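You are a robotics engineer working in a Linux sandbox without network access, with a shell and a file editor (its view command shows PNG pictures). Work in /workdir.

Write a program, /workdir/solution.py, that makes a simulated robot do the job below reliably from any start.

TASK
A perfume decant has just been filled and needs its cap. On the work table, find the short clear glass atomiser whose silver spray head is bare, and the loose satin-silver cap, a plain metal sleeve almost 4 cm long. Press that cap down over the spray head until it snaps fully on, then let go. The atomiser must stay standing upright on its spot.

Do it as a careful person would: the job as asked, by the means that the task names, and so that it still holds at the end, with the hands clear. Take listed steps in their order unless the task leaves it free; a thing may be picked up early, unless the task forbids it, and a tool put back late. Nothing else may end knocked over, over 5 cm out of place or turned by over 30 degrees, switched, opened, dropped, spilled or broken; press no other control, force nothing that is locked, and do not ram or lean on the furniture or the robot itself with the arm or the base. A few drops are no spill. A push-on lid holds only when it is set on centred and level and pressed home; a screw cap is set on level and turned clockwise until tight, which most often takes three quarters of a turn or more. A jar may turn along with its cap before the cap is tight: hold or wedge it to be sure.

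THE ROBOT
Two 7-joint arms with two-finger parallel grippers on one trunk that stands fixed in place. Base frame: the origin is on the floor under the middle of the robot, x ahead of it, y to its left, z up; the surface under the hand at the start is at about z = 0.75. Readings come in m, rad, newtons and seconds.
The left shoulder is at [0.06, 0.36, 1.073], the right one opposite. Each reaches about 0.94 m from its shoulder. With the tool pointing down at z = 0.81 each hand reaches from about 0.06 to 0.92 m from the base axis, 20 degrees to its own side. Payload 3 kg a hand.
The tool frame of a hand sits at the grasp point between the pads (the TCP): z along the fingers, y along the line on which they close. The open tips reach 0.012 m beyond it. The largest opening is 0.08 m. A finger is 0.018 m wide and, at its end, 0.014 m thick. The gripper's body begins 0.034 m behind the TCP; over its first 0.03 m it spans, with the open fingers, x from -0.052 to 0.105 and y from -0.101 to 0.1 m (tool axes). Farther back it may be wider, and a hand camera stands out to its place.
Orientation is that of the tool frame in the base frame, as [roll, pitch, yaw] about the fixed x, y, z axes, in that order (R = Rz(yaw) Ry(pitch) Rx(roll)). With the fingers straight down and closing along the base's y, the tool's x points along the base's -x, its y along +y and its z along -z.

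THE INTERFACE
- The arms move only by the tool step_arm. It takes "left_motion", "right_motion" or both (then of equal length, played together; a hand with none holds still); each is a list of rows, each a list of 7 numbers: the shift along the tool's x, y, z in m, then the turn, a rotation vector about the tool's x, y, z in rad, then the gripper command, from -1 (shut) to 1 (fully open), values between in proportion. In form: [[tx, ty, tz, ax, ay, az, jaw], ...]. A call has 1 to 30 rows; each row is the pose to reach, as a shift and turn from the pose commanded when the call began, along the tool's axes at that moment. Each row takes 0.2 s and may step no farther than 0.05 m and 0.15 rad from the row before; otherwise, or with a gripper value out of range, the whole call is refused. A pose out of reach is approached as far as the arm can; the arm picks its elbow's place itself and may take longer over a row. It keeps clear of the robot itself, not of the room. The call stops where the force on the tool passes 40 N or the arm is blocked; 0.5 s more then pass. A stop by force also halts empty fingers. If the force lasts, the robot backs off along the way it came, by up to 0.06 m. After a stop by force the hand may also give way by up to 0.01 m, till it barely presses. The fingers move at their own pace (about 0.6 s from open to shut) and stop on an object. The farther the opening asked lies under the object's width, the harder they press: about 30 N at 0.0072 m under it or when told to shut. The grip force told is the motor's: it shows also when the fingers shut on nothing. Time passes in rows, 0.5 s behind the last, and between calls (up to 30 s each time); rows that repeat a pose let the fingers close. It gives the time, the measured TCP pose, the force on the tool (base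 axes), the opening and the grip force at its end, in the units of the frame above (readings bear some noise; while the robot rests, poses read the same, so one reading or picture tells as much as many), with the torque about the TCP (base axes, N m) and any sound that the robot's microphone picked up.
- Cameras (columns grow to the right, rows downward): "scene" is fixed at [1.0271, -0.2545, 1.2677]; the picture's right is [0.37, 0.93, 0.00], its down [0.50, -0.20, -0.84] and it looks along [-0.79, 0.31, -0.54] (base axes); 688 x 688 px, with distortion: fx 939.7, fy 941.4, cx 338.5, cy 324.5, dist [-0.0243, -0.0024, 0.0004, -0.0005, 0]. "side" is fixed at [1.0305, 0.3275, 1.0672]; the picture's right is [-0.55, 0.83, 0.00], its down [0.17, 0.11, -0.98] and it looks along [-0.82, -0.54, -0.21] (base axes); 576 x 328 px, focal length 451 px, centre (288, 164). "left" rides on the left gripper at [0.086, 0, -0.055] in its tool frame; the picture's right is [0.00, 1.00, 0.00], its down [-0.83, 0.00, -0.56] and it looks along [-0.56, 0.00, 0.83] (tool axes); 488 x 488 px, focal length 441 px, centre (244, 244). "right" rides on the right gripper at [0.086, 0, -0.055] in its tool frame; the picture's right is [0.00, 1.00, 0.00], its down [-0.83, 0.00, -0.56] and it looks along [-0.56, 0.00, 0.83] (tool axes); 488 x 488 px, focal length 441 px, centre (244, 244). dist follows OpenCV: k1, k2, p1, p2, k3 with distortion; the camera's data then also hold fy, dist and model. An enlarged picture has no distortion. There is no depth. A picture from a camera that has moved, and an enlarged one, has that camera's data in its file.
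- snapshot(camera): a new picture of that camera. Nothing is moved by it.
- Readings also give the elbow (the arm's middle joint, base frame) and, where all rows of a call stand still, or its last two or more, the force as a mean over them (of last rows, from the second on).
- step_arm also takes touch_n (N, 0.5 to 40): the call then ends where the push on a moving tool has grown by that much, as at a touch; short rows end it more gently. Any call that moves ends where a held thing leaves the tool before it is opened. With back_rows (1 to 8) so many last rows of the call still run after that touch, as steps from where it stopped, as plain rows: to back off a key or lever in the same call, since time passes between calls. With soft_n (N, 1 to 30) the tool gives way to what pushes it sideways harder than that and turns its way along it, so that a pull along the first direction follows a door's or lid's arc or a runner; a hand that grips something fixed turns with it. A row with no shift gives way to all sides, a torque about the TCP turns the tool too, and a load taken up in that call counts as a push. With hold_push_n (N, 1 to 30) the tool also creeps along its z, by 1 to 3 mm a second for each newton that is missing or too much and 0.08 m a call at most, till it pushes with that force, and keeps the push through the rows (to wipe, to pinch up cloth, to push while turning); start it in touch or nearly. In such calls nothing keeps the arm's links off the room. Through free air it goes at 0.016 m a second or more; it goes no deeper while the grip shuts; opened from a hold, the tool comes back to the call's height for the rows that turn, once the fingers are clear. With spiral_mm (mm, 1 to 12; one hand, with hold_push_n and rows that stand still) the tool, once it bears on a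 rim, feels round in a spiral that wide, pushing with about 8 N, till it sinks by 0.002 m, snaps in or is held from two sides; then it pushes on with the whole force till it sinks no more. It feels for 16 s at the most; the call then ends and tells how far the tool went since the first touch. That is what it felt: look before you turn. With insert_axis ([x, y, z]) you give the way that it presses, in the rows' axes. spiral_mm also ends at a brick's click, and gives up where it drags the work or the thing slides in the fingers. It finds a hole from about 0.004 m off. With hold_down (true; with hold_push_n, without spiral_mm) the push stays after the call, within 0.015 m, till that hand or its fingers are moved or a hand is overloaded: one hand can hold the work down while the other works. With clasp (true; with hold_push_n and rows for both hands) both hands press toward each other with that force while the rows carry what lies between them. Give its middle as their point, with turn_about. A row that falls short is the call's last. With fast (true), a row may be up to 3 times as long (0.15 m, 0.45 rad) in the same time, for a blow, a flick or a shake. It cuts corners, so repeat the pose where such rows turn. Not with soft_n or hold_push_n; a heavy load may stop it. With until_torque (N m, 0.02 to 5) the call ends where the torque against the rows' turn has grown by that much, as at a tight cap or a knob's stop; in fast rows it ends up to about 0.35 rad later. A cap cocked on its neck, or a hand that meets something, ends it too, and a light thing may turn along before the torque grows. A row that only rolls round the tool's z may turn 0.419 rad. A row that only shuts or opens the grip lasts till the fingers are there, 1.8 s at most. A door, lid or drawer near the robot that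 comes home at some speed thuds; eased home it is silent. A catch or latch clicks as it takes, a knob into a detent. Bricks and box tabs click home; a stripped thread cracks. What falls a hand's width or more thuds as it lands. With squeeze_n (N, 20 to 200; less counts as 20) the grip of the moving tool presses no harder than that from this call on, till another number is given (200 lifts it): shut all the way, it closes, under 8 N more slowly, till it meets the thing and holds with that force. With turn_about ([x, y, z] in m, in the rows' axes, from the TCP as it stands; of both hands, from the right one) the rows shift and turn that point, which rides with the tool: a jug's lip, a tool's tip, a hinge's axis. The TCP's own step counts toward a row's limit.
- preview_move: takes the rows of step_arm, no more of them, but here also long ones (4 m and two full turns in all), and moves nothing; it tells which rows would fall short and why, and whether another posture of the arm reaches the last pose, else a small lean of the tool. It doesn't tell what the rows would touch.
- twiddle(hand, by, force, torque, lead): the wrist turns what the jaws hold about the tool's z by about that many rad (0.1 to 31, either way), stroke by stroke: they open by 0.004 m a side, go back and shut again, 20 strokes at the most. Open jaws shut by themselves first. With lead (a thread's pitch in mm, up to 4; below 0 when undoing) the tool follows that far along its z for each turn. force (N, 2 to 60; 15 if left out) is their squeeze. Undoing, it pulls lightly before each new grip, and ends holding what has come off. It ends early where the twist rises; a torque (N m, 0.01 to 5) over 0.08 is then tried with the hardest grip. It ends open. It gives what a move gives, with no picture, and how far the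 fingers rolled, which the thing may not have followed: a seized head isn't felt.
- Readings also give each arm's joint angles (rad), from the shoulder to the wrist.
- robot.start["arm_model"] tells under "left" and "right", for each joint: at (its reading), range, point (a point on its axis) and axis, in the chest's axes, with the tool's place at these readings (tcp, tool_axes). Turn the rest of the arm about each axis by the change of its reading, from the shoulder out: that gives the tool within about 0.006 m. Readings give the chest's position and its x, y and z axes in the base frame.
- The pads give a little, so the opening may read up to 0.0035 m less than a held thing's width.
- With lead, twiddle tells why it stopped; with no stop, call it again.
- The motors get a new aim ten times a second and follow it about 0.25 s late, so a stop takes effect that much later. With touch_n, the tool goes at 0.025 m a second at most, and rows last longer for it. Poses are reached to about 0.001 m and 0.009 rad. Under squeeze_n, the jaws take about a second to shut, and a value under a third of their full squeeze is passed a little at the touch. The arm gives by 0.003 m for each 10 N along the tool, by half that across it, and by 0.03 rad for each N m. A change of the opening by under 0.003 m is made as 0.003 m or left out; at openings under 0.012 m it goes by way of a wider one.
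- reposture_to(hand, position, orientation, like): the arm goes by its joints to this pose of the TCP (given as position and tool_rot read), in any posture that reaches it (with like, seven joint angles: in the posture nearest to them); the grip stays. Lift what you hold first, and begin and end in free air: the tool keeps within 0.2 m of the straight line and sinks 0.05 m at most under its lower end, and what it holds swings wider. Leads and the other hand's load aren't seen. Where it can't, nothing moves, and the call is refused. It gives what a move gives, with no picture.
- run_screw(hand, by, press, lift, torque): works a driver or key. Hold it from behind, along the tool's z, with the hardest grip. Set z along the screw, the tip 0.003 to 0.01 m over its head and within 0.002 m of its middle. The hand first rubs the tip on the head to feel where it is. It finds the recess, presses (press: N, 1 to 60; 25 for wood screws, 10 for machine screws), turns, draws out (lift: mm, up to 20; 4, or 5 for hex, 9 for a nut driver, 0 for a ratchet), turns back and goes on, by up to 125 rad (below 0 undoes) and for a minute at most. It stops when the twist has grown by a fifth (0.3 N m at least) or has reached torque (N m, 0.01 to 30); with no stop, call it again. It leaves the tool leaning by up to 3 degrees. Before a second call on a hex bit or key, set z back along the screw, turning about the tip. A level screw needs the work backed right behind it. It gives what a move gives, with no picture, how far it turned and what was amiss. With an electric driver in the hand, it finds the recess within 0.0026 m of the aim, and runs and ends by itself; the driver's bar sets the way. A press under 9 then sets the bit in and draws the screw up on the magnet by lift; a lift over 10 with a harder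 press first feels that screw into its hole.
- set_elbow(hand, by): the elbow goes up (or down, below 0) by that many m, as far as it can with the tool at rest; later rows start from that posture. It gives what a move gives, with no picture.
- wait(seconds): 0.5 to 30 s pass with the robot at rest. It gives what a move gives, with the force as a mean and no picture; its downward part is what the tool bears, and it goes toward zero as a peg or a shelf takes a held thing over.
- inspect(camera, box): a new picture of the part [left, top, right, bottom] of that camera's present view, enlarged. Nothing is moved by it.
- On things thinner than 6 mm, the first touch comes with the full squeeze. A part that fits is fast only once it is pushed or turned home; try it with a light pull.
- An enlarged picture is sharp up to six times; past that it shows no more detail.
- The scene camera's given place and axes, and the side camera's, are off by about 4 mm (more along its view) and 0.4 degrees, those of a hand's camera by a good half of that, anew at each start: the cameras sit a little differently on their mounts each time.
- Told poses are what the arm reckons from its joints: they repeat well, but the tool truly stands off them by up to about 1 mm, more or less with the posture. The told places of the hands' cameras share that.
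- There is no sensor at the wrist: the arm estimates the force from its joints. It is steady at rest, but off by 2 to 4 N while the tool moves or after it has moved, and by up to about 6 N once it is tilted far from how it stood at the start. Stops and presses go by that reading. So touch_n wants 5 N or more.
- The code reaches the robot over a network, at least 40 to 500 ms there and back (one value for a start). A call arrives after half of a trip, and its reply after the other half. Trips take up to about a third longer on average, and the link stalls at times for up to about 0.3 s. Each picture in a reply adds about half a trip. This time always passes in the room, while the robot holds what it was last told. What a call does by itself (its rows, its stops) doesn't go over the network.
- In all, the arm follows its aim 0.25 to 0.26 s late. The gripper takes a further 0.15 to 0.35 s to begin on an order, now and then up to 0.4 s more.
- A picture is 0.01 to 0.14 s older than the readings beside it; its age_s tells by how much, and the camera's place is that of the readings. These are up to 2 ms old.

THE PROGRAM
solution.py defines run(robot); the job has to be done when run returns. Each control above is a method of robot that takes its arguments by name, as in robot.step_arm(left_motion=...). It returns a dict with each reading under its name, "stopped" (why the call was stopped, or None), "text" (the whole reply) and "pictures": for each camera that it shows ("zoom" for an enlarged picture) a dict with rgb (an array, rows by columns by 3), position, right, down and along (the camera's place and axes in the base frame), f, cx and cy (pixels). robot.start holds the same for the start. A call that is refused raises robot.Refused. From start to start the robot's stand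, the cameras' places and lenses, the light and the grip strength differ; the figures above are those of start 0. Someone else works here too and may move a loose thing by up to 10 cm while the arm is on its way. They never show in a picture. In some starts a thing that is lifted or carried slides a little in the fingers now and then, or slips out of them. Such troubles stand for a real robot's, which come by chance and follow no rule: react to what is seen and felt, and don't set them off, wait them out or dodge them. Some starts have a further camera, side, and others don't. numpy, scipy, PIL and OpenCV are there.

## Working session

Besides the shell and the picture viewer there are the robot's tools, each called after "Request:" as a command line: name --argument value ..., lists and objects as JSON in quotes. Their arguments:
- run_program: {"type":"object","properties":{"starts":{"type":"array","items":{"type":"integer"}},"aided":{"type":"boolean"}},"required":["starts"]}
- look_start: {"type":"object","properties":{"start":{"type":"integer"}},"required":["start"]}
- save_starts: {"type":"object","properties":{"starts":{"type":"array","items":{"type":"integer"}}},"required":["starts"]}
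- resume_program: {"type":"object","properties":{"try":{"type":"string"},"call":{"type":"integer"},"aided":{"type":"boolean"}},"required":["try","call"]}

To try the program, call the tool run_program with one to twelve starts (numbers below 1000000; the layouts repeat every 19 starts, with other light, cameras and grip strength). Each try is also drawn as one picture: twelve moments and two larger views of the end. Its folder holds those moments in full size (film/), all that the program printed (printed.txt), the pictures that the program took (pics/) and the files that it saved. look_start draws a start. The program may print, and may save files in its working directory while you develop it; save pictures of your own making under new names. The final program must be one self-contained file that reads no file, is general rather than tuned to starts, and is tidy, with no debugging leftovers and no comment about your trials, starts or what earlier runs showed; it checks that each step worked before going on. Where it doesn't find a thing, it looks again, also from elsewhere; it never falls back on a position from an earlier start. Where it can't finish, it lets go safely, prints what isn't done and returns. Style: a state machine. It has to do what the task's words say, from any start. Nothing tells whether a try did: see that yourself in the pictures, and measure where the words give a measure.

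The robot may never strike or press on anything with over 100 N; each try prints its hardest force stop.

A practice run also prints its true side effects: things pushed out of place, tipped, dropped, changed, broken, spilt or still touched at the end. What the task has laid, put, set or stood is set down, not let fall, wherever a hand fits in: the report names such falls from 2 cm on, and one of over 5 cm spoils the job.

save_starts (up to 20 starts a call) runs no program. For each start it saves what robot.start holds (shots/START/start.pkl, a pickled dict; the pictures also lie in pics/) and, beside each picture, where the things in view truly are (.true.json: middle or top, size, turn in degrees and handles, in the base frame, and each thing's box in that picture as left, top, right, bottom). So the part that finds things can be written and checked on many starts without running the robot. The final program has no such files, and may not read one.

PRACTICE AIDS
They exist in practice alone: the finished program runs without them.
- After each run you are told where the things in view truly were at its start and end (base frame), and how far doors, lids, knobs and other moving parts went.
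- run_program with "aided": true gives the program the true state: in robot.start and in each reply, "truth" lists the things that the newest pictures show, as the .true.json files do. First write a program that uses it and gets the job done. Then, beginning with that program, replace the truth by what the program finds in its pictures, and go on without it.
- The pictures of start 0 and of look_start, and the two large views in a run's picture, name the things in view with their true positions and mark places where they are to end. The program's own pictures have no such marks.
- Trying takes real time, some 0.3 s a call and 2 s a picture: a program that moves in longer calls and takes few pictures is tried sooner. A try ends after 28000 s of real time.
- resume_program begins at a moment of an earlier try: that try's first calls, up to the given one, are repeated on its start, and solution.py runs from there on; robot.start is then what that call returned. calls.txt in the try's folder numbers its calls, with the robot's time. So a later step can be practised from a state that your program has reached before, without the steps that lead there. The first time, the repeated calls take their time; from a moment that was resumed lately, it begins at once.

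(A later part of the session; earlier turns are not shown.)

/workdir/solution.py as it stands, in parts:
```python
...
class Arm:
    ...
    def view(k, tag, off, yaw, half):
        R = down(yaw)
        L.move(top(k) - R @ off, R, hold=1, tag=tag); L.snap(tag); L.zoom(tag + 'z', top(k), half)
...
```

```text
truly, at the end (base frame, m): spray pump middle [0.521, -0.091, 0.787], turned 90.0 degrees; long satin overcap middle [0.521, -0.091, 0.817], turned 103.0 degrees; short silver-capped atomiser button middle [0.521, -0.091, 0.817], slid to -0.0 (shut 0.0, open 0.003); short silver-capped perfume atomiser middle [0.521, -0.091, 0.777], turned 90.0 degrees; flacon cap middle [0.733, -0.071, 0.764], turned 84.0 degrees; flacon cap middle [0.729, -0.179, 0.764], turned 93.0 degrees; test tube middle [0.746, 0.067, 0.832], turned 90.0 degrees; toner cap middle [0.751, -0.264, 0.918], turned 178.0 degrees; toner bottle middle [0.751, -0.264, 0.835], turned 178.0 degrees; test tube middle [0.748, 0.092, 0.832], turned 90.0 degrees; black perfume flacon middle [0.786, -0.077, 0.764], turned 84.0 degrees; green perfume flacon middle [0.781, -0.176, 0.764], turned 93.0 degrees; dropper bottle middle [0.797, 0.0, 0.785], turned 125.0 degrees; test tube middle [0.75, 0.117, 0.832], turned 90.0 degrees; test tube rack middle [0.763, 0.104, 0.786], turned 86.0 degrees; test tube middle [0.752, 0.142, 0.832], turned 90.0 degrees
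truly, parts that move: short silver-capped atomiser button slides from 0 (shut) to 3 (open) mm: -0 at the start, -0 to -0 on the way, -0 at the end
ver left p [ 0.52   -0.0902  0.8606] err_mm [ 0.  -0.2 -0.4] rot_mrad [0.5927 0.0001 0.4073] F [0.2 0.1 3. ] w 0.0158 40.5 
    truth hover cap [0.52, -0.091, 0.845] tilt 0 yaw 90.0 [0.827, 0.863]
    truth hover bot [0.52, -0.09, 0.777] tilt 0 yaw 90.0 [0.75, 0.805]
26.2 slide left p [ 0.5203 -0.0909  0.8421] err_mm [ 0.3 -0.9 13.1] rot_mrad [0.5927 0.0001 0.4073] F [-0.4  1.   3.2] w 0.0158 40.8 ["stopped in row 13 (left hand): the force on the tool changed by as much as was asked; the commanded pose now lies on the row's line, as far along as the tool got"]
    truth slide cap [0.52, -0.091, 0.826] tilt 0 yaw 90.0 [0.808, 0.844]
    truth slide bot [0.52, -0.09, 0.778] tilt 0 yaw 90.0 [0.75, 0.805]
27.9 press left p [ 0.5202 -0.0909  0.842 ] err_mm [-0.1  0.   1.4] rot_mrad [1.     0.0004 0.    ] F [-0.7  1.3  5.4] w 0.0158 41.1 
29.5 press left p [ 0.52   -0.0909  0.8419] err_mm [-0.3  0.   2.8] rot_mrad [ 0.0004 -1.      0.    ] F [-0.4  1.4  9. ] w 0.0158 40.8 
31.0 press left p [ 0.5204 -0.0912  0.8419] err_mm [ 0.1 -0.3  4.3] rot_mrad [1.     0.0004 0.    ] F [-1.8  2.1 10.9] w 0.0158 41.3 
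32.6 press left p [ 0.5204 -0.0912  0.8419] err_mm [ 0.1 -0.3  5.8] rot_mrad [ 0.0004 -1.      0.    ] F [-1.3  1.7 14.4] w 0.0158 41.8 
34.1 press left p [ 0.5206 -0.0912  0.8418] err_mm [ 0.3 -0.3  7.2] rot_mrad [ 0.0004 -1.      0.    ] F [-1.8  1.2 16.1] w 0.0158 41.3 
35.7 press left p [ 0.5213 -0.0918  0.8417] err_mm [ 1.  -0.9  8.6] rot_mrad [ 0.0016 -4.     -0.    ] F [-2.5  2.3 19.5] w 0.0158 41.8 
37.2 press left p [ 0.5214 -0.0918  0.8416] err_mm [ 1.1 -0.9 10. ] rot_mrad [-2.1833 -5.0009 -0.0055] F [-1.8  1.8 21.1] w 0.0158 40.9 
38.8 press left p [ 0.5218 -0.0921  0.8416] err_mm [ 1.5 -1.2 11.5] rot_mrad [-2.1833 -5.0009 -0.0055] F [-2.3  2.3 24.6] w 0.0158 41.4 
    truth pressed cap [0.522, -0.093, 0.826] tilt 0 yaw 90.0 [0.808, 0.844]
    truth pressed bot [0.521, -0.091, 0.777] tilt 0 yaw 90.0 [0.75, 0.805]
40.3 ease left p [ 0.5213 -0.0918  0.8417] err_mm [ 1.   -0.9   4.22] rot_mrad [-2.1818 -7.0011  0.1777] F [ 1.2  0.5 11.4] w 0.0158 40.8 
41.8  left p [ 0.5211 -0.0915  0.8417] err_mm [ 0.8  -0.6   4.22] rot_mrad [ 0.0035 -7.      0.1853] F [0.  1.  1.9] w 0.0478 0.1 
42.8  left p [ 0.5197 -0.0902  0.8873] err_mm [-0.6   0.7  -0.18] rot_mrad [ 3.0012  1.9982 -2.003 ] F [-0.1 -1.5 -0.8] w 0.0478 0.1 
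    truth end cap [0.521, -0.091, 0.817] tilt 0 yaw 103.0 [0.799, 0.835]
    truth end bot [0.521, -0.091, 0.777] tilt 0 yaw 90.0 [0.75, 0.805]

start 11: the program ran to its end; ended at 48 s after 48 calls; force stops 0; side effects: none; picture: runs/005_start11/film.png
truly, at the start (base frame, m): spray pump middle [0.57, -0.09, 0.787], turned 90.0 degrees; test tube middle [0.803, 0.167, 0.832], turned 90.0 degrees; test tube middle [0.802, 0.142, 0.832], turned 90.0 degrees; test tube middle [0.8, 0.117, 0.832], turned 90.0 degrees; square sample cap middle [0.831, 0.14, 0.842], turned 86.0 degrees; square sample cap middle [0.832, 0.165, 0.838], turned 98.0 degrees; test tube middle [0.798, 0.092, 0.832], turned 90.0 degrees; test tube middle [0.796, 0.067, 0.832], turned 90.0 degrees; short silver-capped atomiser button middle [0.57, -0.09, 0.817], slid to -0.0 (shut 0.0, open 0.003); wide sample cap middle [0.827, 0.09, 0.82], turned 90.0 degrees; red-capped sample vial middle [0.832, 0.165, 0.796], turned 98.0 degrees; yellow-capped sample vial middle [0.831, 0.14, 0.798], turned 86.0 degrees; long satin overcap middle [0.57, 0.05, 0.768], turned 90.0 degrees; short silver-capped perfume atomiser middle [0.57, -0.09, 0.777], turned 90.0 degrees; test tube rack middle [0.813, 0.104, 0.786], turned 86.0 degrees; slim glass vial middle [0.83, 0.346, 0.819], turned 88.0 degrees
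truly, at the end (base frame, m): spray pump middle [0.57, -0.091, 0.787], turned 90.0 degrees; long satin overcap middle [0.57, -0.091, 0.816], turned 90.0 degrees; short silver-capped atomiser button middle [0.57, -0.091, 0.817], slid to -0.0 (shut 0.0, open 0.003); short silver-capped perfume atomiser middle [0.57, -0.091, 0.777], turned 90.0 degrees; flacon cap middle [0.783, -0.071, 0.764], turned 84.0 degrees; flacon cap middle [0.779, -0.179, 0.764], turned 93.0 degrees; test tube middle [0.796, 0.067, 0.832], turned 90.0 degrees; toner cap middle [0.801, -0.264, 0.918], turned 178.0 degrees; toner bottle middle [0.801, -0.264, 0.835], turned 178.0 degrees; test tube middle [0.798, 0.092, 0.832], turned 90.0 degrees; dropper cap middle [0.847, 0.0, 0.806], turned 125.0 degrees; black perfume flacon middle [0.836, -0.077, 0.764], turned 84.0 degrees; green perfume flacon middle [0.831, -0.176, 0.764], turned 93.0 degrees; dropper bottle middle [0.847, 0.0, 0.785], turned 125.0 degrees; sample cap middle [0.833, -0.239, 0.815], turned 90.0 degrees; test tube middle [0.8, 0.117, 0.832], turned 90.0 degrees
truly, parts that move: short silver-capped atomiser button slides from 0 (shut) to 3 (open) mm: -0 at the start, -0 to -0 on the way, -0 at the end
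eft p [ 0.5703 -0.0902  0.8745] err_mm [ 0.3 -0.2 -0.5] rot_mrad [ 0.5927 -0.0005 -1.5927] F [-0.3 -1.9 -0.3] w 0.016 39.3 
    truth carry cap [0.57, -0.09, 0.859] tilt 0 yaw 90.0 [0.841, 0.877]
    truth carry bot [0.57, -0.09, 0.777] tilt 0 yaw 90.0 [0.75, 0.805]
28.3 hover left p [ 0.5702 -0.09    0.8608] err_mm [ 0.2  0.  -0.2] rot_mrad [ 1.5927 -0.0013 -1.5927] F [-0.7 -0.9  0.6] w 0.016 39.1 
    truth hover cap [0.57, -0.09, 0.845] tilt 0 yaw 90.0 [0.827, 0.863]
    truth hover bot [0.57, -0.09, 0.777] tilt 0 yaw 90.0 [0.75, 0.805]
33.0 slide left p [ 0.5706 -0.0906  0.8325] err_mm [ 0.6 -0.6  3.5] rot_mrad [ 1.5927 -0.0013 -1.5927] F [-1.6 -1.4  1.1] w 0.016 39.1 ["stopped in row 17 (left hand): the force on the tool changed by as much as was asked; the commanded pose now lies on the row's line, as far along as the tool got"]
    truth slide cap [0.57, -0.091, 0.817] tilt 0 yaw 90.0 [0.799, 0.835]
    truth slide bot [0.57, -0.09, 0.778] tilt 0 yaw 90.0 [0.75, 0.805]
34.9 press left p [ 0.5707 -0.0907  0.8324] err_mm [ 0.1 -0.1  1.4] rot_mrad [0. 0. 0.] F [-1.8 -1.1  4.5] w 0.016 39.3 
36.6 press left p [ 0.5708 -0.0904  0.8323] err_mm [0.2 0.2 2.8] rot_mrad [-1.0032 -1.9984 -0.001 ] F [-1.6 -1.9  5.9] w 0.016 39.3 
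38.3 press left p [ 0.5711 -0.0909  0.8323] err_mm [ 0.5 -0.3  4.3] rot_mrad [-1.0032 -1.9984 -0.001 ] F [-2.2 -0.9  7.9] w 0.016 38.8 
40.0 press left p [ 0.5713 -0.0908  0.8323] err_mm [ 0.7 -0.2  5.8] rot_mrad [-3.1917 -3.9949 -0.0064] F [-1.9 -0.9 11.1] w 0.016 39.2 
41.6 press left p [ 0.5711 -0.0911  0.8323] err_mm [ 0.5 -0.5  7.3] rot_mrad [-3.1948 -5.9949 -0.0096] F [-1.4 -0.5 12.6] w 0.016 38.5 
43.3 press left p [ 0.5712 -0.0912  0.8311] err_mm [ 0.6 -0.6  7.6] rot_mrad [-2.0095 -5.9968 -0.006 ] F [-2.   1.2 17.7] w 0.016 38.9 ['heard: snap']
    truth pressed cap [0.571, -0.091, 0.815] tilt 0 yaw 90.0 [0.797, 0.833]
    truth pressed bot [0.571, -0.091, 0.777] tilt 0 yaw 90.0 [0.75, 0.805]
44.9 ease left p [ 0.5708 -0.091   0.8313] err_mm [ 0.2  -0.4   2.49] rot_mrad [-3.1948 -5.9949 -0.0096] F [ 1.2 -1.1  6.1] w 0.016 39.3 
46.6  left p [ 0.5707 -0.0909  0.8313] err_mm [ 0.1  -0.3   2.49] rot_mrad [-3.1948 -5.9949 -0.0096] F [ 0.  -0.8  0.9] w 0.048 0.1 
47.6  left p [ 0.5707 -0.0894  0.8781] err_mm [ 0.1   1.2  -0.71] rot_mrad [-3.1948 -5.9949 -0.0096] F [-2.  -1.1 -0.5] w 0.048 0.1 
    truth end cap [0.57, -0.091, 0.816] tilt 0 yaw 90.0 [0.798, 0.834]
    truth end bot [0.57, -0.091, 0.777] tilt 0 yaw 90.0 [0.75, 0.805]

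start 12: the program ran to its end; ended at 43 s after 50 calls; force stops 0; side effects: none; picture: runs/005_start12/film.png
truly, at the start (base frame, m): spray pump middle [0.52, -0.09, 0.787], turned 90.0 degrees; test tube middle [0.753, 0.167, 0.832], turned 90.0 degrees; test tube middle [0.752, 0.142, 0.832], turned 90.0 degrees; test tube middle [0.75, 0.117, 0.832], turned 90.0 degrees; square sample cap middle [0.782, 0.165, 0.838], turned 98.0 degrees; square sample cap middle [0.781, 0.14, 0.842], turned 86.0 degrees; test tube middle [0.748, 0.092, 0.832], turned 90.0 degrees; test tube middle [0.746, 0.067, 0.832], turned 90.0 degrees; wide sample cap middle [0.777, 0.09, 0.82], turned 90.0 degrees; red-capped sample vial middle [0.782, 0.165, 0.796], turned 98.0 degrees; yellow-capped sample vial middle [0.781, 0.14, 0.798], turned 86.0 degrees; test tube rack middle [0.763, 0.104, 0.786], turned 86.0 degrees; toner cap middle [0.751, -0.264, 0.918], turned 178.0 degrees; gold-capped sample vial middle [0.777, 0.09, 0.787], turned 90.0 degrees; slim glass vial middle [0.78, 0.346, 0.819], turned 88.0 degrees; long satin overcap middle [0.52, 0.05, 0.768], turned 90.0 degrees
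truly, at the end (base frame, m): spray pump middle [0.521, -0.09, 0.787], turned 90.0 degrees; long satin overcap middle [0.521, -0.09, 0.817], turned 104.0 degrees; short silver-capped atomiser button middle [0.521, -0.09, 0.817], slid to -0.0 (shut 0.0, open 0.003); short silver-capped perfume atomiser middle [0.521, -0.09, 0.777], turned 90.0 degrees; flacon cap middle [0.733, -0.071, 0.764], turned 84.0 degrees; flacon cap middle [0.729, -0.179, 0.764], turned 93.0 degrees; test tube middle [0.746, 0.067, 0.832], turned 90.0 degrees; toner cap middle [0.751, -0.264, 0.918], turned 178.0 degrees; toner bottle middle [0.751, -0.264, 0.835], turned 178.0 degrees; test tube middle [0.748, 0.092, 0.832], turned 90.0 degrees; dropper cap middle [0.797, 0.0, 0.806], turned 125.0 degrees; black perfume flacon middle [0.786, -0.077, 0.764], turned 84.0 degrees; green perfume flacon middle [0.781, -0.176, 0.764], turned 93.0 degrees; sample cap middle [0.783, -0.239, 0.815], turned 90.0 degrees; dropper bottle middle [0.797, 0.0, 0.785], turned 125.0 degrees; test tube middle [0.75, 0.117, 0.832], turned 90.0 degrees
truly, parts that move: short silver-capped atomiser button slides from 0 (shut) to 3 (open) mm: -0 at the start, -0 to -0 on the way, -0 at the end
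r left p [ 0.5195 -0.0903  0.8609] err_mm [-0.5 -0.3 -0.1] rot_mrad [ 1.5919 -1.0013 -1.5919] F [ 0.  -2.3  0.5] w 0.016 35.2 
    truth hover cap [0.519, -0.091, 0.845] tilt 1 yaw 90.0 [0.827, 0.863]
    truth hover bot [0.52, -0.09, 0.777] tilt 0 yaw 90.0 [0.75, 0.805]
26.2 slide left p [ 0.5196 -0.0905  0.8426] err_mm [-0.4 -0.5 13.6] rot_mrad [ 1.5919 -1.0013 -1.5919] F [-0.2 -0.8  1.1] w 0.016 35.1 ["stopped in row 12 (left hand): the force on the tool changed by as much as was asked; the commanded pose now lies on the row's line, as far along as the tool got"]
    truth slide cap [0.519, -0.091, 0.826] tilt 1 yaw 90.0 [0.808, 0.845]
    truth slide bot [0.52, -0.09, 0.777] tilt 0 yaw 90.0 [0.75, 0.805]
27.9 press left p [ 0.5196 -0.0906  0.8425] err_mm [ 0.  -0.1  1.4] rot_mrad [ 2.     -0.0032  0.002 ] F [-0.4 -0.6  3.6] w 0.016 35.0 
29.5 press left p [ 0.5199 -0.0909  0.8424] err_mm [ 0.3 -0.4  2.8] rot_mrad [ 2.     -0.0032  0.002 ] F [-1.1  0.1  7.1] w 0.016 35.6 
31.0 press left p [ 0.5201 -0.0909  0.8423] err_mm [ 0.5 -0.4  4.2] rot_mrad [-2.008  -4.9968 -0.007 ] F [-0.5 -1.   8.5] w 0.016 35.2 
32.6 press left p [ 0.5201 -0.091   0.8423] err_mm [ 0.5 -0.5  5.7] rot_mrad [-2.008  -4.9968 -0.007 ] F [-0.8 -0.5 12.2] w 0.016 34.7 
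34.1 press left p [ 0.5204 -0.0915  0.8422] err_mm [ 0.8 -1.   7.1] rot_mrad [-0.008 -5.    -0.   ] F [-1.3  0.  13.7] w 0.016 35.1 
35.7 press left p [ 0.521  -0.0914  0.8423] err_mm [ 1.4 -0.9  8.7] rot_mrad [-2.0095 -5.9968 -0.008 ] F [-1.5 -0.1 15.4] w 0.016 35.5 
37.3 press left p [ 0.5213 -0.0916  0.8419] err_mm [ 1.7 -1.1  9.8] rot_mrad [-2.0127 -7.9968 -0.01  ] F [-1.6  0.  18.1] w 0.016 35.2 
38.8 press left p [ 0.5215 -0.0918  0.8418] err_mm [ 1.9 -1.3 11.2] rot_mrad [-2.0127 -7.9968 -0.01  ] F [-1.8  0.2 20.3] w 0.016 35.3 
    truth pressed cap [0.521, -0.092, 0.826] tilt 1 yaw 90.0 [0.808, 0.844]
    truth pressed bot [0.521, -0.091, 0.777] tilt 0 yaw 90.0 [0.75, 0.805]
40.3 ease left p [ 0.5208 -0.0911  0.8419] err_mm [ 1.2  -0.6   5.21] rot_mrad [-3.198  -7.9949 -0.0159] F [ 0.5 -2.4  9.4] w 0.016 35.6 
41.9  left p [ 0.5205 -0.0908  0.8418] err_mm [ 0.9  -0.3   5.11] rot_mrad [-2.0095 -5.9968 -0.008 ] F [-0.1 -1.3  0.5] w 0.048 0.0 
42.9  left p [ 0.5196 -0.0894  0.8866] err_mm [ 0.    1.1  -0.09] rot_mrad [ 0.0021  1.     -1.    ] F [ 0.9 -1.1 -0.8] w 0.048 0.1 
    truth end cap [0.521, -0.09, 0.817] tilt 0 yaw 104.0 [0.799, 0.835]
    truth end bot [0.521, -0.09, 0.777] tilt 0 yaw 90.0 [0.75, 0.805]
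```

```bash
cd /workdir && cat > dev/changes.py <<'EOF'
import sys,re
for f in sys.argv[1:]:
    last={}; out=[]
    for l in open(f):
        m=re.match(r'\s+truth (\S+) (cap|bot) \[(.*?)\] tilt (\S+) yaw (\S+)',l)
        if m:
            v=[float(x) for x in m[3].split(',')]
            if m[1] in ('pressed','slide','hover'): last[m[2]]=v; continue
            if m[2] in last and (abs(v[0]-last[m[2]][0])+abs(v[1]-last[m[2]][1])>0.003) and not (m[1]=='carry' and m[2]=='cap'): out.append(f'{m[1]}:{m[2]} {last[m[2]]}->{v}')
            if m[1] in('lift','carry') and m[2]=='cap': out.append(f'{m[1]} z{v[2]} t{m[4]}')
            last[m[2]]=v
    print(f.split('/')[1],out)
EOF
python3 dev/changes.py runs/005_start*/printed.txt; grep -v truth runs/005_start7/printed.txt | head -14 | cut -c1-150; ls runs/005_start7
```

```text
005_start1 ['lift z0.858 t0', 'carry z0.859 t0']
005_start10 ['lift z0.858 t0', 'carry z0.859 t0', 'end:cap [0.522, -0.093, 0.826]->[0.521, -0.091, 0.817]']
005_start11 ['lift z0.858 t0', 'carry z0.859 t0']
005_start12 ['lift z0.858 t1', 'carry z0.859 t1']
005_start2 ['lift z0.858 t0', 'carry z0.859 t0']
005_start3 ['lift z0.858 t0', 'carry z0.859 t0']
005_start4 ['lift z0.858 t0', 'carry z0.859 t0']
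005_start5 ['lift z0.858 t0', 'carry z0.86 t0']
005_start6 ['lift z0.858 t0', 'carry z0.859 t0', 'end:cap [0.522, -0.093, 0.826]->[0.521, -0.091, 0.817]']
005_start7 ['lift z0.858 t1', 'carry z0.859 t0', 'end:cap [0.572, -0.092, 0.826]->[0.57, -0.091, 0.817]']
005_start8 ['lift z0.858 t0', 'carry z0.859 t0', 'end:cap [0.621, -0.09, 0.815]->[0.621, -0.081, 0.816]', 'end:bot [0.621, -0.09, 0.777]->[0.621, -0.081, 0.777]']
005_start9 ['lift z0.853 t1', 'carry z0.854 t1']
1.7  right p [ 0.4499 -0.3609  1.0494] err_mm [-0.1 -0.9 -0.6] rot_mrad [ 1.5932 -1.9995  0.5942] F [ 1.5  1.  -0.1] w 0.0801 0.0 
4.3  left p [0.4793 0.0598 1.0796] err_mm [-0.7 -0.2 -0.4] rot_mrad [ 1.5942 -1.9987  1.5942] F [-0.4 -0.1 -0.1] w 0.0801 0.1 
6.4  left p [ 0.52   -0.04    1.0608] err_mm [0.  0.  0.8] rot_mrad [1.5927 0.0013 1.5927] F [-0.1 -0.4  0.4] w 0.0801 0.0 
9.2 bot0 left p [ 0.5895 -0.0905  0.8928] err_mm [-0.5 -0.5 -0.2] rot_mrad [0.4073 0.0001 0.5927] F [-0.1  0.7 -0.1] w 0.0801 0.0 
12.1 bot1 left p [ 0.5614 -0.0848  0.8739] err_mm [-0.3466 -0.4464  0.9   ] rot_mrad [ 0.6997 -5.3308 -2.5855] F [-0.6 -0.4  0.3] w 0.0801 0.1 
14.9 cap0 left p [0.5868 0.0387 0.886 ] err_mm [ 0.2933 -0.0072  0.    ] rot_mrad [-0.3805 -3.3752 -0.5903] F [ 0.  -0.2 -0.6] w 0.0801 0.1 
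17.8 cap1 left p [0.5695 0.0493 0.8461] err_mm [-0.5 -0.7  0.1] rot_mrad [-1.5911 -2.0013  1.5911] F [-1.   0.3  0.1] w 0.0801 0.0 
20.1 cap2 left p [0.5699 0.0497 0.811 ] err_mm [-0.1 -0.3  0. ] rot_mrad [-0.4078 -1.9999 -0.4078] F [-0.2  0.6 -0.6] w 0.0801 0.1 
22.7 pre left p [0.5696 0.0496 0.7841] err_mm [-0.4 -0.4  0.1] rot_mrad [-0.4078 -1.9999 -0.4078] F [-0.5  0.7  0.2] w 0.0801 0.1 
25.2 grip left p [0.5697 0.0496 0.7843] err_mm [-0.3 -0.4  0.3] rot_mrad [-0.4078 -1.9999 -0.4078] F [-0.5  1.   0.2] w 0.0161 36.1 
27.9 lift left p [0.5698 0.0498 0.8746] err_mm [-0.2 -0.2  0.6] rot_mrad [-0.4078 -1.9999 -0.4078] F [-0.4 -1.2 -0.6] w 0.0161 36.4 
30.9 carry left p [ 0.5703 -0.0907  0.8751] err_mm [ 0.3 -0.7  0.1] rot_mrad [-1.5931 -1.9997 -0.4089] F [-0.2 -0.3  0.1] w 0.0161 35.7 
33.8 hover left p [ 0.57   -0.0907  0.8616] err_mm [ 0.  -0.7  0.6] rot_mrad [-0.4078 -1.9999 -0.4078] F [ 0.  -0.8 -0.7] w 0.0161 36.3 
37.7 slide left p [ 0.5706 -0.0904  0.8427] err_mm [ 0.6 -0.4 13.7] rot_mrad [-0.4078 -1.9999 -0.4078] F [ 0.6 -1.1  0. ] w 0.0161 35.9 ["stopped in r
calls.txt
film
film.png
log.pkl
pics
printed.txt
solution.py
```

```bash
cd /workdir && for s in 2 7; do grep "truth.*cap \[" runs/005_start$s/printed.txt | head -12 | cut -c1-90; done; python3 - <<'EOF'
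import pickle, numpy as np
from PIL import Image, ImageDraw
tags=['survey1','bot0z','bot1z','cap0z','cap2z','gripz','carryz','endz']
W=Image.new('RGB',(8*250,6*250))
for j,s in enumerate([2,6,7,8,9,10]):
    L=dict(pickle.load(open(f'runs/005_start{s}/log.pkl','rb')))
    for i,t in enumerate(tags):
        p=list(L[t]['pictures'].values())[0]
        im=Image.fromarray(p['rgb']).resize((250,250),Image.LANCZOS); ImageDraw.Draw(im).text((2,2),f'{s} {t}',fill=(255,255,0))
        W.paste(im,(i*250,j*250))
W.save('/tmp/a.png')
EOF
```

```text
    truth start cap [0.52, 0.05, 0.768] tilt 0 yaw 90.0 [0.75, 0.786]
    truth survey0 cap [0.52, 0.05, 0.768] tilt 0 yaw 90.0 [0.75, 0.786]
    truth survey1 cap [0.52, 0.05, 0.768] tilt 0 yaw 90.0 [0.75, 0.786]
    truth bot0 cap [0.52, 0.05, 0.768] tilt 0 yaw 90.0 [0.75, 0.786]
    truth bot1 cap [0.52, 0.05, 0.768] tilt 0 yaw 90.0 [0.75, 0.786]
    truth cap0 cap [0.52, 0.05, 0.768] tilt 0 yaw 90.0 [0.75, 0.786]
    truth cap1 cap [0.52, 0.05, 0.768] tilt 0 yaw 90.0 [0.75, 0.786]
    truth cap2 cap [0.52, 0.05, 0.768] tilt 0 yaw 90.0 [0.75, 0.786]
    truth pre cap [0.52, 0.05, 0.768] tilt 0 yaw 90.0 [0.75, 0.786]
    truth grip cap [0.52, 0.05, 0.768] tilt 0 yaw 90.0 [0.75, 0.786]
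    truth lift cap [0.519, 0.05, 0.858] tilt 0 yaw 75.0 [0.84, 0.876]
    truth carry cap [0.52, -0.09, 0.859] tilt 0 yaw 75.0 [0.841, 0.877]
    truth survey0 cap [0.57, 0.05, 0.768] tilt 0 yaw 90.0 [0.75, 0.786]
    truth survey1 cap [0.57, 0.05, 0.768] tilt 0 yaw 90.0 [0.75, 0.786]
    truth bot0 cap [0.57, 0.05, 0.768] tilt 0 yaw 90.0 [0.75, 0.786]
    truth bot1 cap [0.57, 0.05, 0.768] tilt 0 yaw 90.0 [0.75, 0.786]
    truth cap0 cap [0.57, 0.05, 0.768] tilt 0 yaw 90.0 [0.75, 0.786]
    truth cap1 cap [0.57, 0.05, 0.768] tilt 0 yaw 90.0 [0.75, 0.786]
    truth cap2 cap [0.57, 0.05, 0.768] tilt 0 yaw 90.0 [0.75, 0.786]
    truth pre cap [0.57, 0.05, 0.768] tilt 0 yaw 90.0 [0.75, 0.786]
    truth grip cap [0.57, 0.049, 0.768] tilt 1 yaw 90.0 [0.75, 0.786]
    truth lift cap [0.57, 0.049, 0.858] tilt 1 yaw 90.0 [0.84, 0.876]
    truth carry cap [0.571, -0.091, 0.859] tilt 0 yaw 117.0 [0.84, 0.877]
    truth hover cap [0.57, -0.091, 0.845] tilt 0 yaw 117.0 [0.827, 0.863]
```

View /tmp/a.png

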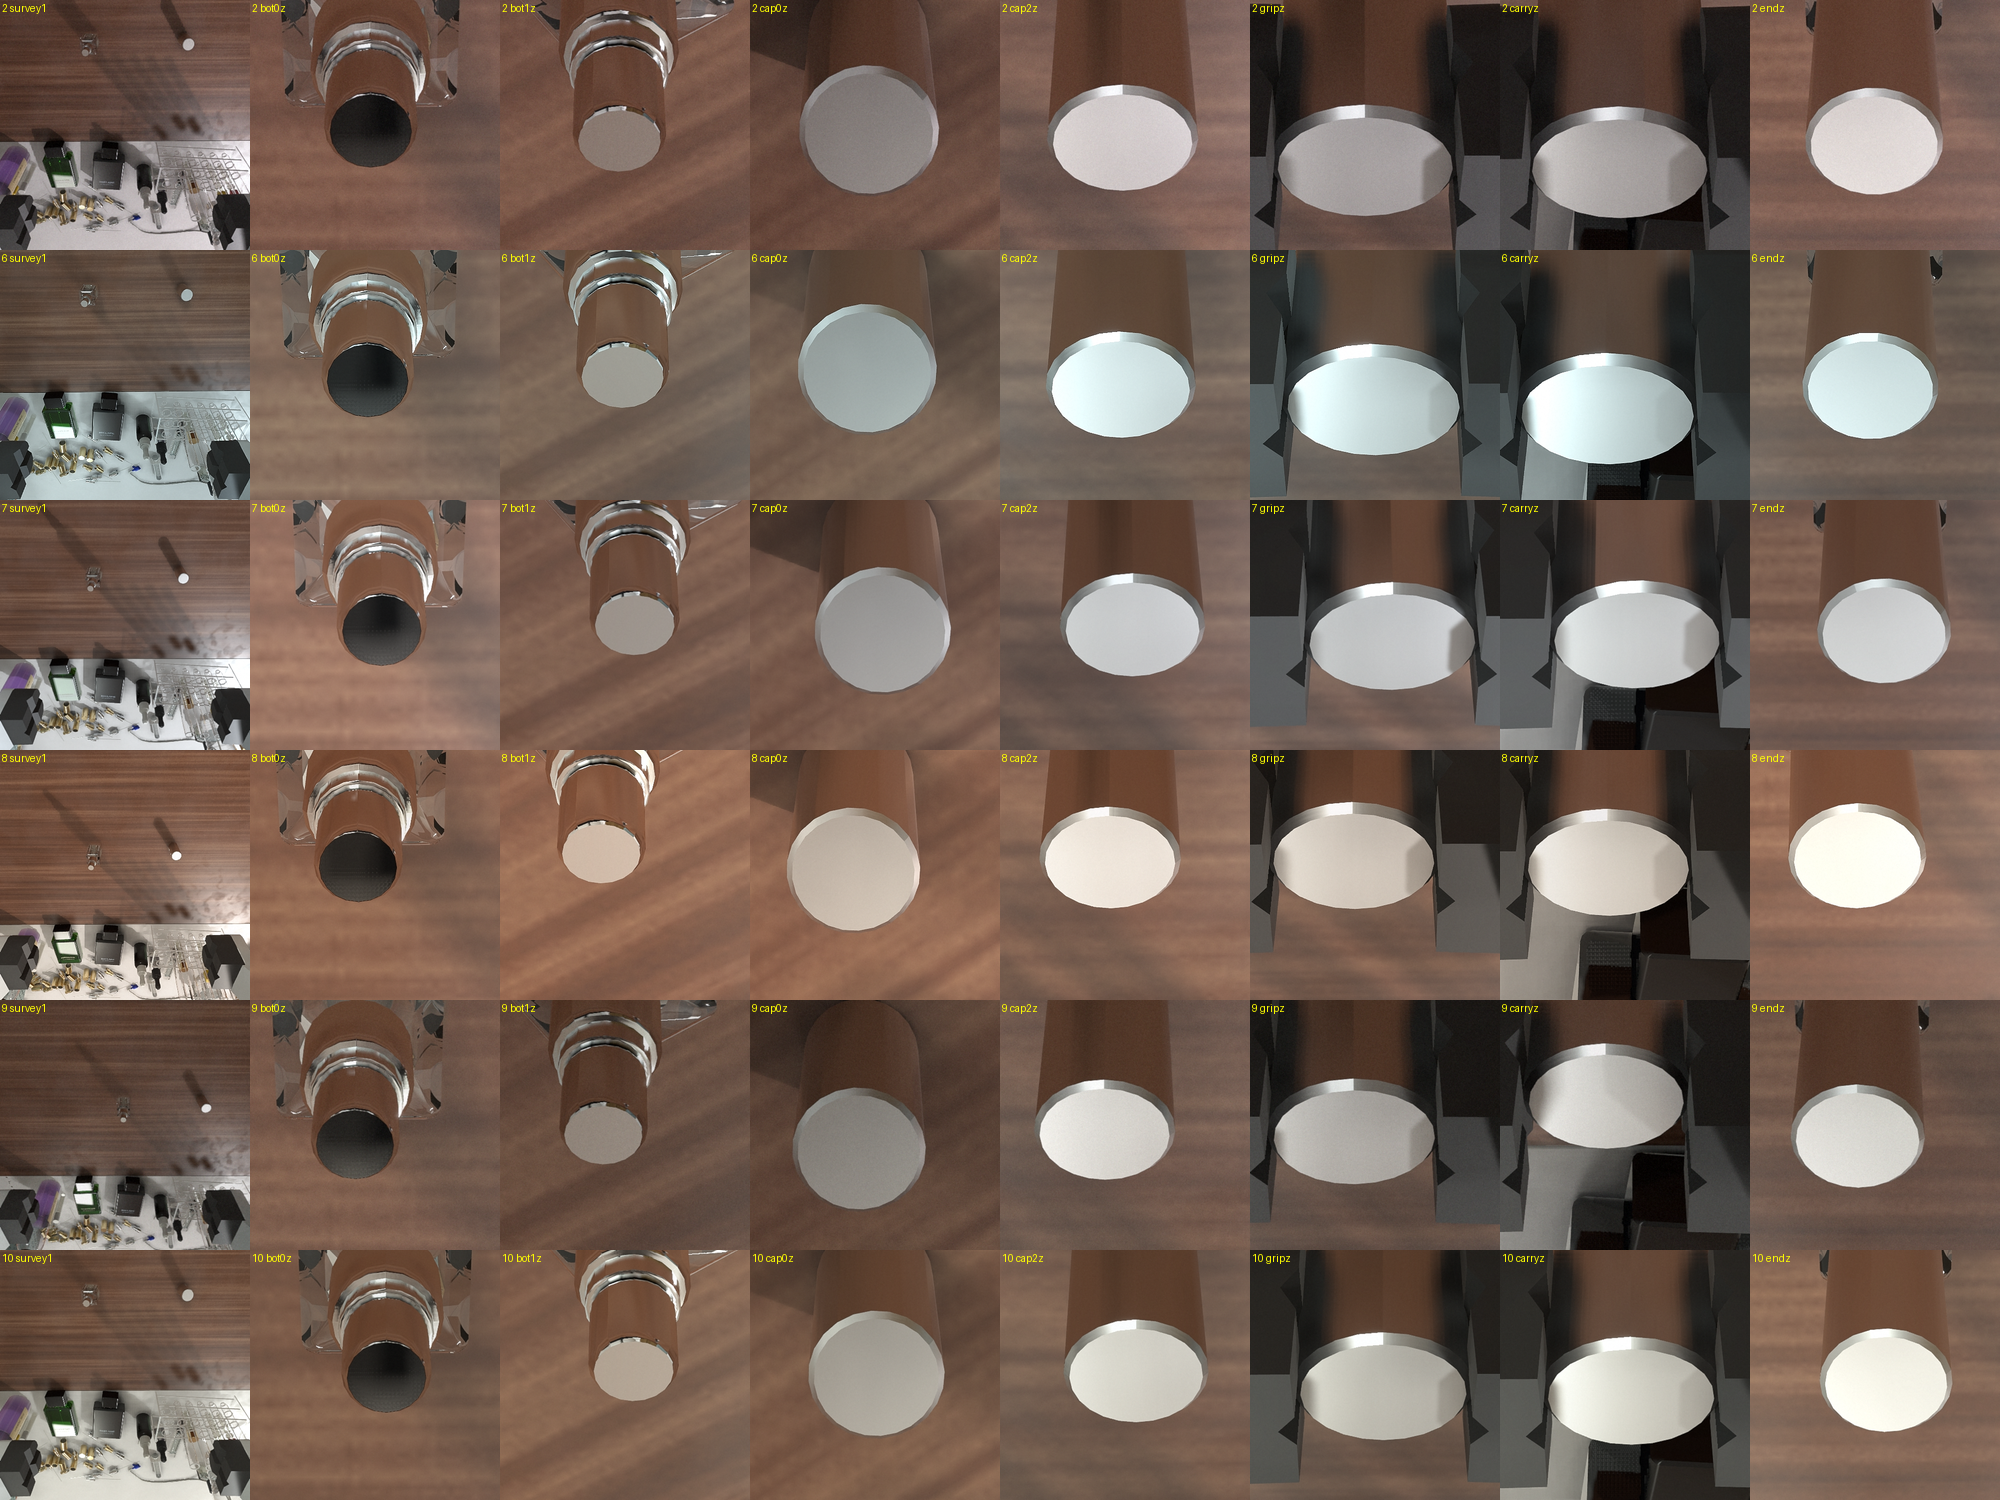

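```bash
cd /workdir && ls runs/005_start8/film; tail -8 runs/005_start8/calls.txt | cut -c1-100;  python3 - <<'EOF'
import pickle, numpy as np, glob
from PIL import Image, ImageDraw
fs=sorted(glob.glob('runs/005_start8/film/*'))
print(fs)
W=Image.new('RGB',(5*400,400))
L=dict(pickle.load(open(f'runs/005_start8/log.pkl','rb')))
for i,f in enumerate(fs[-5:-2] if len(fs)>12 else fs[-3:]):
    W.paste(Image.open(f).crop((170,360,370,560)).resize((400,400)),(i*400,0))
for i,t in enumerate(['pressed','end']):
    W.paste(Image.fromarray(L[t]['pictures']['left']['rgb']).resize((400,400)),((3+i)*400,0))
W.save('/tmp/a.png')
EOF
```

```text
00_0s.png
01_7s.png
02_7s.png
03_13s.png
04_19s.png
05_19s.png
06_28s.png
07_28s.png
08_34s.png
09_40s.png
10_40s.png
11_41s.png
41 35.5 s step_arm
42 37.0 s step_arm
43 37.1 s snapshot
44 38.0 s step_arm
45 39.6 s step_arm
46 40.6 s step_arm
47 40.6 s snapshot
48 40.7 s inspect
['runs/005_start8/film/00_0s.png', 'runs/005_start8/film/01_7s.png', 'runs/005_start8/film/02_7s.png', 'runs/005_start8/film/03_13s.png', 'runs/005_start8/film/04_19s.png', 'runs/005_start8/film/05_19s.png', 'runs/005_start8/film/06_28s.png', 'runs/005_start8/film/07_28s.png', 'runs/005_start8/film/08_34s.png', 'runs/005_start8/film/09_40s.png', 'runs/005_start8/film/10_40s.png', 'runs/005_start8/film/11_41s.png']
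```

View /tmp/a.png

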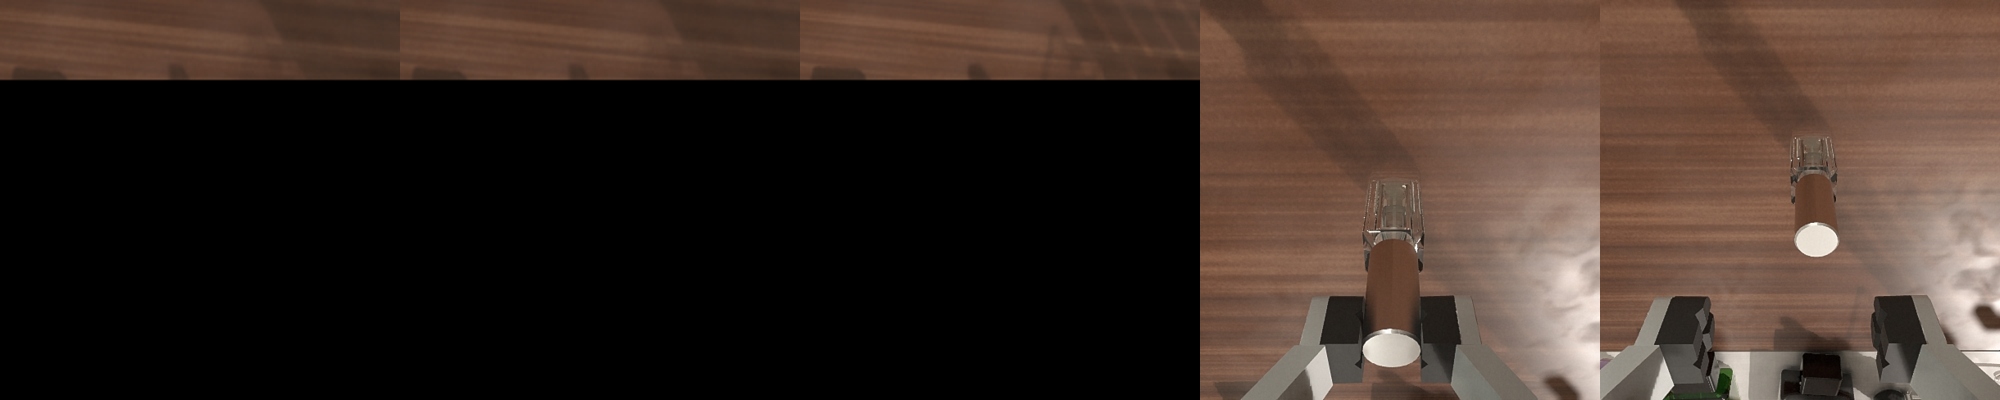

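```bash
cd /workdir && cat > dev/vis.py <<'EOF'
import cv2
import numpy as np
from scipy import ndimage, optimize, signal
from scipy.spatial.transform import Rotation

UP = np.array([0.0, 0.0, 1.0])

def unit(v):
    return v / np.linalg.norm(v, axis=-1, keepdims=True)

def turn(rotvec):
    return Rotation.from_rotvec(rotvec).as_matrix()

class View:
    def __init__(self, pic):
        self.rgb = np.asarray(pic["rgb"], np.float32)
        self.origin = np.array(pic["position"], float)
        self.axes = Rotation.from_matrix(np.column_stack([pic["right"], pic["down"], pic["along"]])).as_matrix()
        self.f = float(pic["f"])
        self.centre = np.array([pic["cx"], pic["cy"]], float) - 0.5
    def pixels(self, points):
        local = (np.asarray(points) - self.origin) @ self.axes
        return self.centre + self.f * local[..., :2] / np.maximum(local[..., 2:], 1e-3)
    def rays(self, pixels):
        flat = (np.asarray(pixels) - self.centre) / self.f
        return unit(np.concatenate([flat, np.ones_like(flat[..., :1])], -1) @ self.axes.T)
    def inside(self, pixels, margin=0):
        size = np.array(self.rgb.shape[1::-1])
        return np.all((pixels >= margin) & (pixels <= size - 1 - margin), axis=-1)
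    def sample(self, pixels, blur=0.0):
        rgb = cv2.GaussianBlur(self.rgb, (0, 0), blur) if blur > 0.3 else self.rgb
        return cv2.remap(rgb, pixels.astype(np.float32), None, cv2.INTER_CUBIC, borderMode=cv2.BORDER_REPLICATE)

def plan_view(view, middle, half, cell):
    """The picture laid onto the level plane through middle: level circles come out round."""
    offsets = np.arange(-half, half + cell / 2, cell)
    grid = np.stack(np.broadcast_arrays(offsets[:, None], offsets[None, :], 0.0), -1) + middle
    pixels = view.pixels(grid)
    shrink = cell * view.f / np.linalg.norm(middle - view.origin)
    return grid, view.sample(pixels, 0.4 * shrink), view.inside(pixels, 2)

def round_edges(view, middle, half, radii, most):
    cell = min(radii) / 6
    grid, plan, seen = plan_view(view, middle, half, cell)
    plan = cv2.GaussianBlur(plan, (0, 0), 0.8)
    slope = (np.gradient(plan, axis=0) + 1j * np.gradient(plan, axis=1))
    field = (slope ** 2).sum(-1) / ((np.abs(slope) ** 2).sum(-1) + 6.0 ** 2) * seen
    maps = []
    for radius in radii:
        n = int(radius / cell) + 4
        spot = np.arange(-n, n + 1)[:, None] + 1j * np.arange(-n, n + 1)[None, :]
        ring = np.exp(-0.5 * ((np.abs(spot) - radius / cell) / 0.6) ** 2)
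        edge = signal.fftconvolve(field, ring * np.exp(-2j * np.angle(spot)) / ring.sum(), "same").real
        core = (np.abs(spot) < radius / cell - 2.5).astype(float)
        busy = signal.fftconvolve(np.abs(field), core / core.sum(), "same")
        maps.append(edge - 0.5 * busy)
    score, which = np.max(maps, 0), np.argmax(maps, 0)
    peaks = np.argwhere((score == ndimage.maximum_filter(score, 9)) & (score > 0.15))
    found = [(score[i, j], grid[i, j], radii[which[i, j]]) for i, j in peaks]
    return sorted(found, key=lambda f: -f[0])[:most]

def circle(centre, normal, radius, angles):
    a = unit(np.cross(normal, [0.0, 1.0, 0.0]) if abs(normal[1]) < 0.9 else np.cross(normal, [1.0, 0.0, 0.0]))
    return centre + radius * (np.cos(angles)[:, None] * a + np.sin(angles)[:, None] * np.cross(normal, a))

def rim_misses(view, pixels, centre, normal, radius):
    """How far outside the circle's outline each pixel lies, in pixels."""
    rays = view.rays(pixels)
    reach = ((centre - view.origin) @ normal) / (rays @ normal)
    spokes = view.origin + reach[:, None] * rays - centre
    length = np.linalg.norm(spokes, axis=1)
    out = spokes / length[:, None]
    across = np.linalg.norm(out - np.outer((out * rays).sum(1) / (rays @ normal), normal), axis=1)
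    return (length - radius) * view.f / (reach * across)

def rim_pixels(view, centre, normal, radius, band, innermost):
    angles = np.linspace(0, 2 * np.pi, 120, endpoint=False)
    outline = view.pixels(circle(centre, normal, radius, angles))
    along = unit(np.roll(outline, -1, 0) - np.roll(outline, 1, 0))
    out = along[:, ::-1] * [1, -1]
    out *= np.sign(((outline - outline.mean(0)) * out).sum())
    steps = np.arange(-band - 3, band + 3.1, 0.5)
    lines = outline[:, None] + steps[None, :, None] * out[:, None]
    strip = np.mean([view.sample(lines + k * along[:, None]) for k in (-2, -1, 0, 1, 2)], 0)
    slope = np.linalg.norm(ndimage.gaussian_filter1d(strip, 2.0, axis=1, order=1), axis=-1) * 2
    noise = np.percentile(slope, 30)
    found = []
    for line, s, direction in zip(lines, slope, out):
        peaks = 6 + signal.find_peaks(s[6:-6], height=max(4 * noise, 2.0, 0.15 * s.max()))[0]
        if len(peaks) and view.inside(line[[0, -1]]).all():
            k = peaks[0] if innermost else peaks[np.argmin(np.abs(steps[peaks]))]
            found.append(line[k] + direction * 0.25 * (s[k - 1] - s[k + 1]) / min(s[k - 1] - 2 * s[k] + s[k + 1], -1e-6))
    return np.array(found).reshape(-1, 2)

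def fit_disc(view, guess, radius, slack, normal=UP, free_tilt=False):
    rough = round_edges(view, guess, slack + 1.4 * radius, radius * np.geomspace(0.85, 1.25, 9), 1)
    if not rough: return None
    _, spot, seen_radius = rough[0]
    centre = view.origin + (spot - view.origin) * radius / seen_radius
    size = radius * view.f / np.linalg.norm(centre - view.origin)
    def pose(x): return centre + x[:3] * 1e-3, turn([x[3] * 0.02, x[4] * 0.02, 0]) @ normal
    x = np.zeros(5)
    for band, innermost, scale in ((0.2 * size, True, 2.0), (0.1 * size, True, 1.0), (4, False, 0.7), (3, False, 0.7)):
        pixels = rim_pixels(view, *pose(x), radius, band, innermost)
        if len(pixels) < 30: return None
        stiff = 0.05 if free_tilt else 30.0
        x = optimize.least_squares(lambda y: np.r_[rim_misses(view, pixels, *pose(y if free_tilt else np.r_[y[:3], 0, 0]), radius), stiff * y[3:]], x, loss="cauchy", f_scale=scale).x
    misses = rim_misses(view, pixels, *pose(x), radius)
    good = np.abs(misses) < 1.5
    return dict(centre=pose(x)[0], normal=pose(x)[1], pixels=pixels[good], share=good.sum() / 120, rms=np.sqrt(np.mean(misses[good] ** 2)), rough=rough[0][0], view=view)
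EOF
cat > dev/t1.py <<'EOF'
import sys; sys.path.insert(0,'dev')
from vis import *
import pickle, time
from PIL import Image
np.set_printoptions(precision=2, suppress=True, linewidth=200)
def tru(r,n):
    for t in r['truth']:
        if n in t['name']: return t
tags=['bot0z','bot1z','cap0z','cap1z','cap2z','prez','gripz','carryz','carryb','endz']
W=Image.new('RGB',(10*200,6*200)); out={}
for j,s in enumerate(range(1,13)):
    LL=pickle.load(open(f'runs/005_start{s}/log.pkl','rb')); L=dict(LL); row=[]
    for i,t in enumerate(tags):
        v=View(L[t]['pictures']['zoom']); r=L[t[:-1]]
        if t in('bot0z','bot1z','carryb'): g=np.array([*tru(r,'perfume atomiser')['centre'][:2],0.823]); R=0.0047
        else:
            c=tru(r,'overcap'); g=np.array([*c['centre'][:2],c['foot_top_z'][1]]); R=0.0076
        d=fit_disc(v,g,R,0.006,free_tilt=t in('gripz','carryz'))
        im=v.rgb.astype(np.uint8).copy()
        if d:
            for p in d['pixels']: cv2.circle(im,tuple(int(round(a)) for a in p),2,(255,0,0),-1)
            row.append(f"{d['rough']:.2f}/{d['share']:.2f}/{d['rms']:.2f}")
            out[s,t]=(d,g,r)
        else: row.append('None')
        if j%2==0: W.paste(Image.fromarray(im).resize((200,200),Image.LANCZOS),(i*200,j//2*200))
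    print(s,*row)
W.save('/tmp/a.png'); pickle.dump(out,open('/tmp/fits.pkl','wb'))
EOF
time python3 dev/t1.py; python3 -c "
import pickle
L=dict(pickle.load(open('/workdir/runs/005_start1/log.pkl','rb'))); print(L['bot0'].keys(), L['bot0z'].keys()); print(L['bot0']['text'][:300])"
```

```text
1 0.61/0.94/0.39 0.93/0.92/0.28 0.82/0.97/0.31 0.87/0.99/0.33 0.85/0.99/0.34 0.77/0.99/0.39 0.76/1.00/0.30 0.66/0.98/0.31 0.88/0.99/0.30 0.88/1.00/0.34
2 0.63/1.00/0.30 0.84/0.98/0.33 0.82/0.94/0.33 0.84/0.96/0.34 0.90/1.00/0.38 0.80/0.97/0.39 0.74/0.51/0.59 0.52/0.98/0.31 0.90/0.89/0.35 0.92/0.98/0.34
3 0.61/1.00/0.30 0.91/0.90/0.31 0.83/0.97/0.32 0.90/1.00/0.32 0.78/1.00/0.32 0.70/0.97/0.33 0.63/1.00/0.31 0.48/0.99/0.32 0.92/0.93/0.36 0.83/1.00/0.32
4 0.49/1.00/0.61 0.88/0.97/0.27 0.84/0.97/0.35 0.88/0.99/0.33 0.89/0.98/0.36 0.73/0.93/0.35 0.67/1.00/0.28 0.51/0.99/0.32 0.90/0.89/0.32 0.91/1.00/0.37
5 0.63/1.00/0.29 0.91/0.95/0.35 0.83/0.96/0.32 0.86/0.98/0.32 0.91/0.98/0.39 0.80/0.99/0.41 0.73/1.00/0.34 0.54/1.00/0.33 0.91/0.87/0.31 0.90/1.00/0.36
6 0.58/0.98/0.60 0.90/0.97/0.31 0.84/0.98/0.32 0.92/1.00/0.33 0.69/1.00/0.35 0.60/1.00/0.40 0.49/0.99/0.31 0.43/1.00/0.30 0.90/0.92/0.32 0.83/0.99/0.31
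7 0.53/1.00/0.32 0.91/0.94/0.32 0.83/0.96/0.34 0.84/0.99/0.34 0.90/1.00/0.39 0.83/0.98/0.43 0.73/0.99/0.31 0.59/0.99/0.31 0.91/0.87/0.32 0.89/0.99/0.34
8 0.67/1.00/0.29 0.93/0.89/0.29 0.80/0.97/0.31 0.92/0.99/0.30 0.89/0.99/0.30 0.72/1.00/0.31 0.63/1.00/0.29 0.55/1.00/0.31 0.92/0.98/0.33 0.95/0.99/0.28
9 0.53/1.00/0.35 0.91/0.88/0.31 0.85/0.95/0.32 0.93/0.99/0.30 0.77/0.98/0.31 0.62/1.00/0.36 0.63/1.00/0.29 0.43/1.00/0.32 0.58/0.73/0.36 0.85/1.00/0.32
10 0.50/1.00/0.32 0.91/0.93/0.32 0.82/0.97/0.32 0.91/0.99/0.32 0.81/1.00/0.30 0.70/1.00/0.34 0.58/0.99/0.30 0.45/0.99/0.31 0.89/0.93/0.27 0.87/0.99/0.30
11 0.66/1.00/0.33 0.92/0.87/0.30 0.80/0.93/0.33 0.95/0.98/0.34 0.85/0.99/0.40 0.68/1.00/0.46 0.60/0.99/0.33 0.54/0.99/0.37 0.93/0.98/0.28 0.87/0.98/0.37
12 0.35/0.97/0.55 0.91/0.94/0.34 0.84/0.94/0.32 0.86/0.99/0.35 0.90/1.00/0.40 0.80/0.96/0.46 0.69/1.00/0.30 0.54/1.00/0.30 0.90/0.84/0.30 0.93/0.98/0.32
dict_keys(['stopped', 'text', 'taken', 'truth', 'pictures']) dict_keys(['stopped', 'text', '5.95 times; it has an f, cx and cy of its own', 'truth', 'pictures'])
taken
real	0m8.292s
user	0m7.215s
sys	0m1.130s
```

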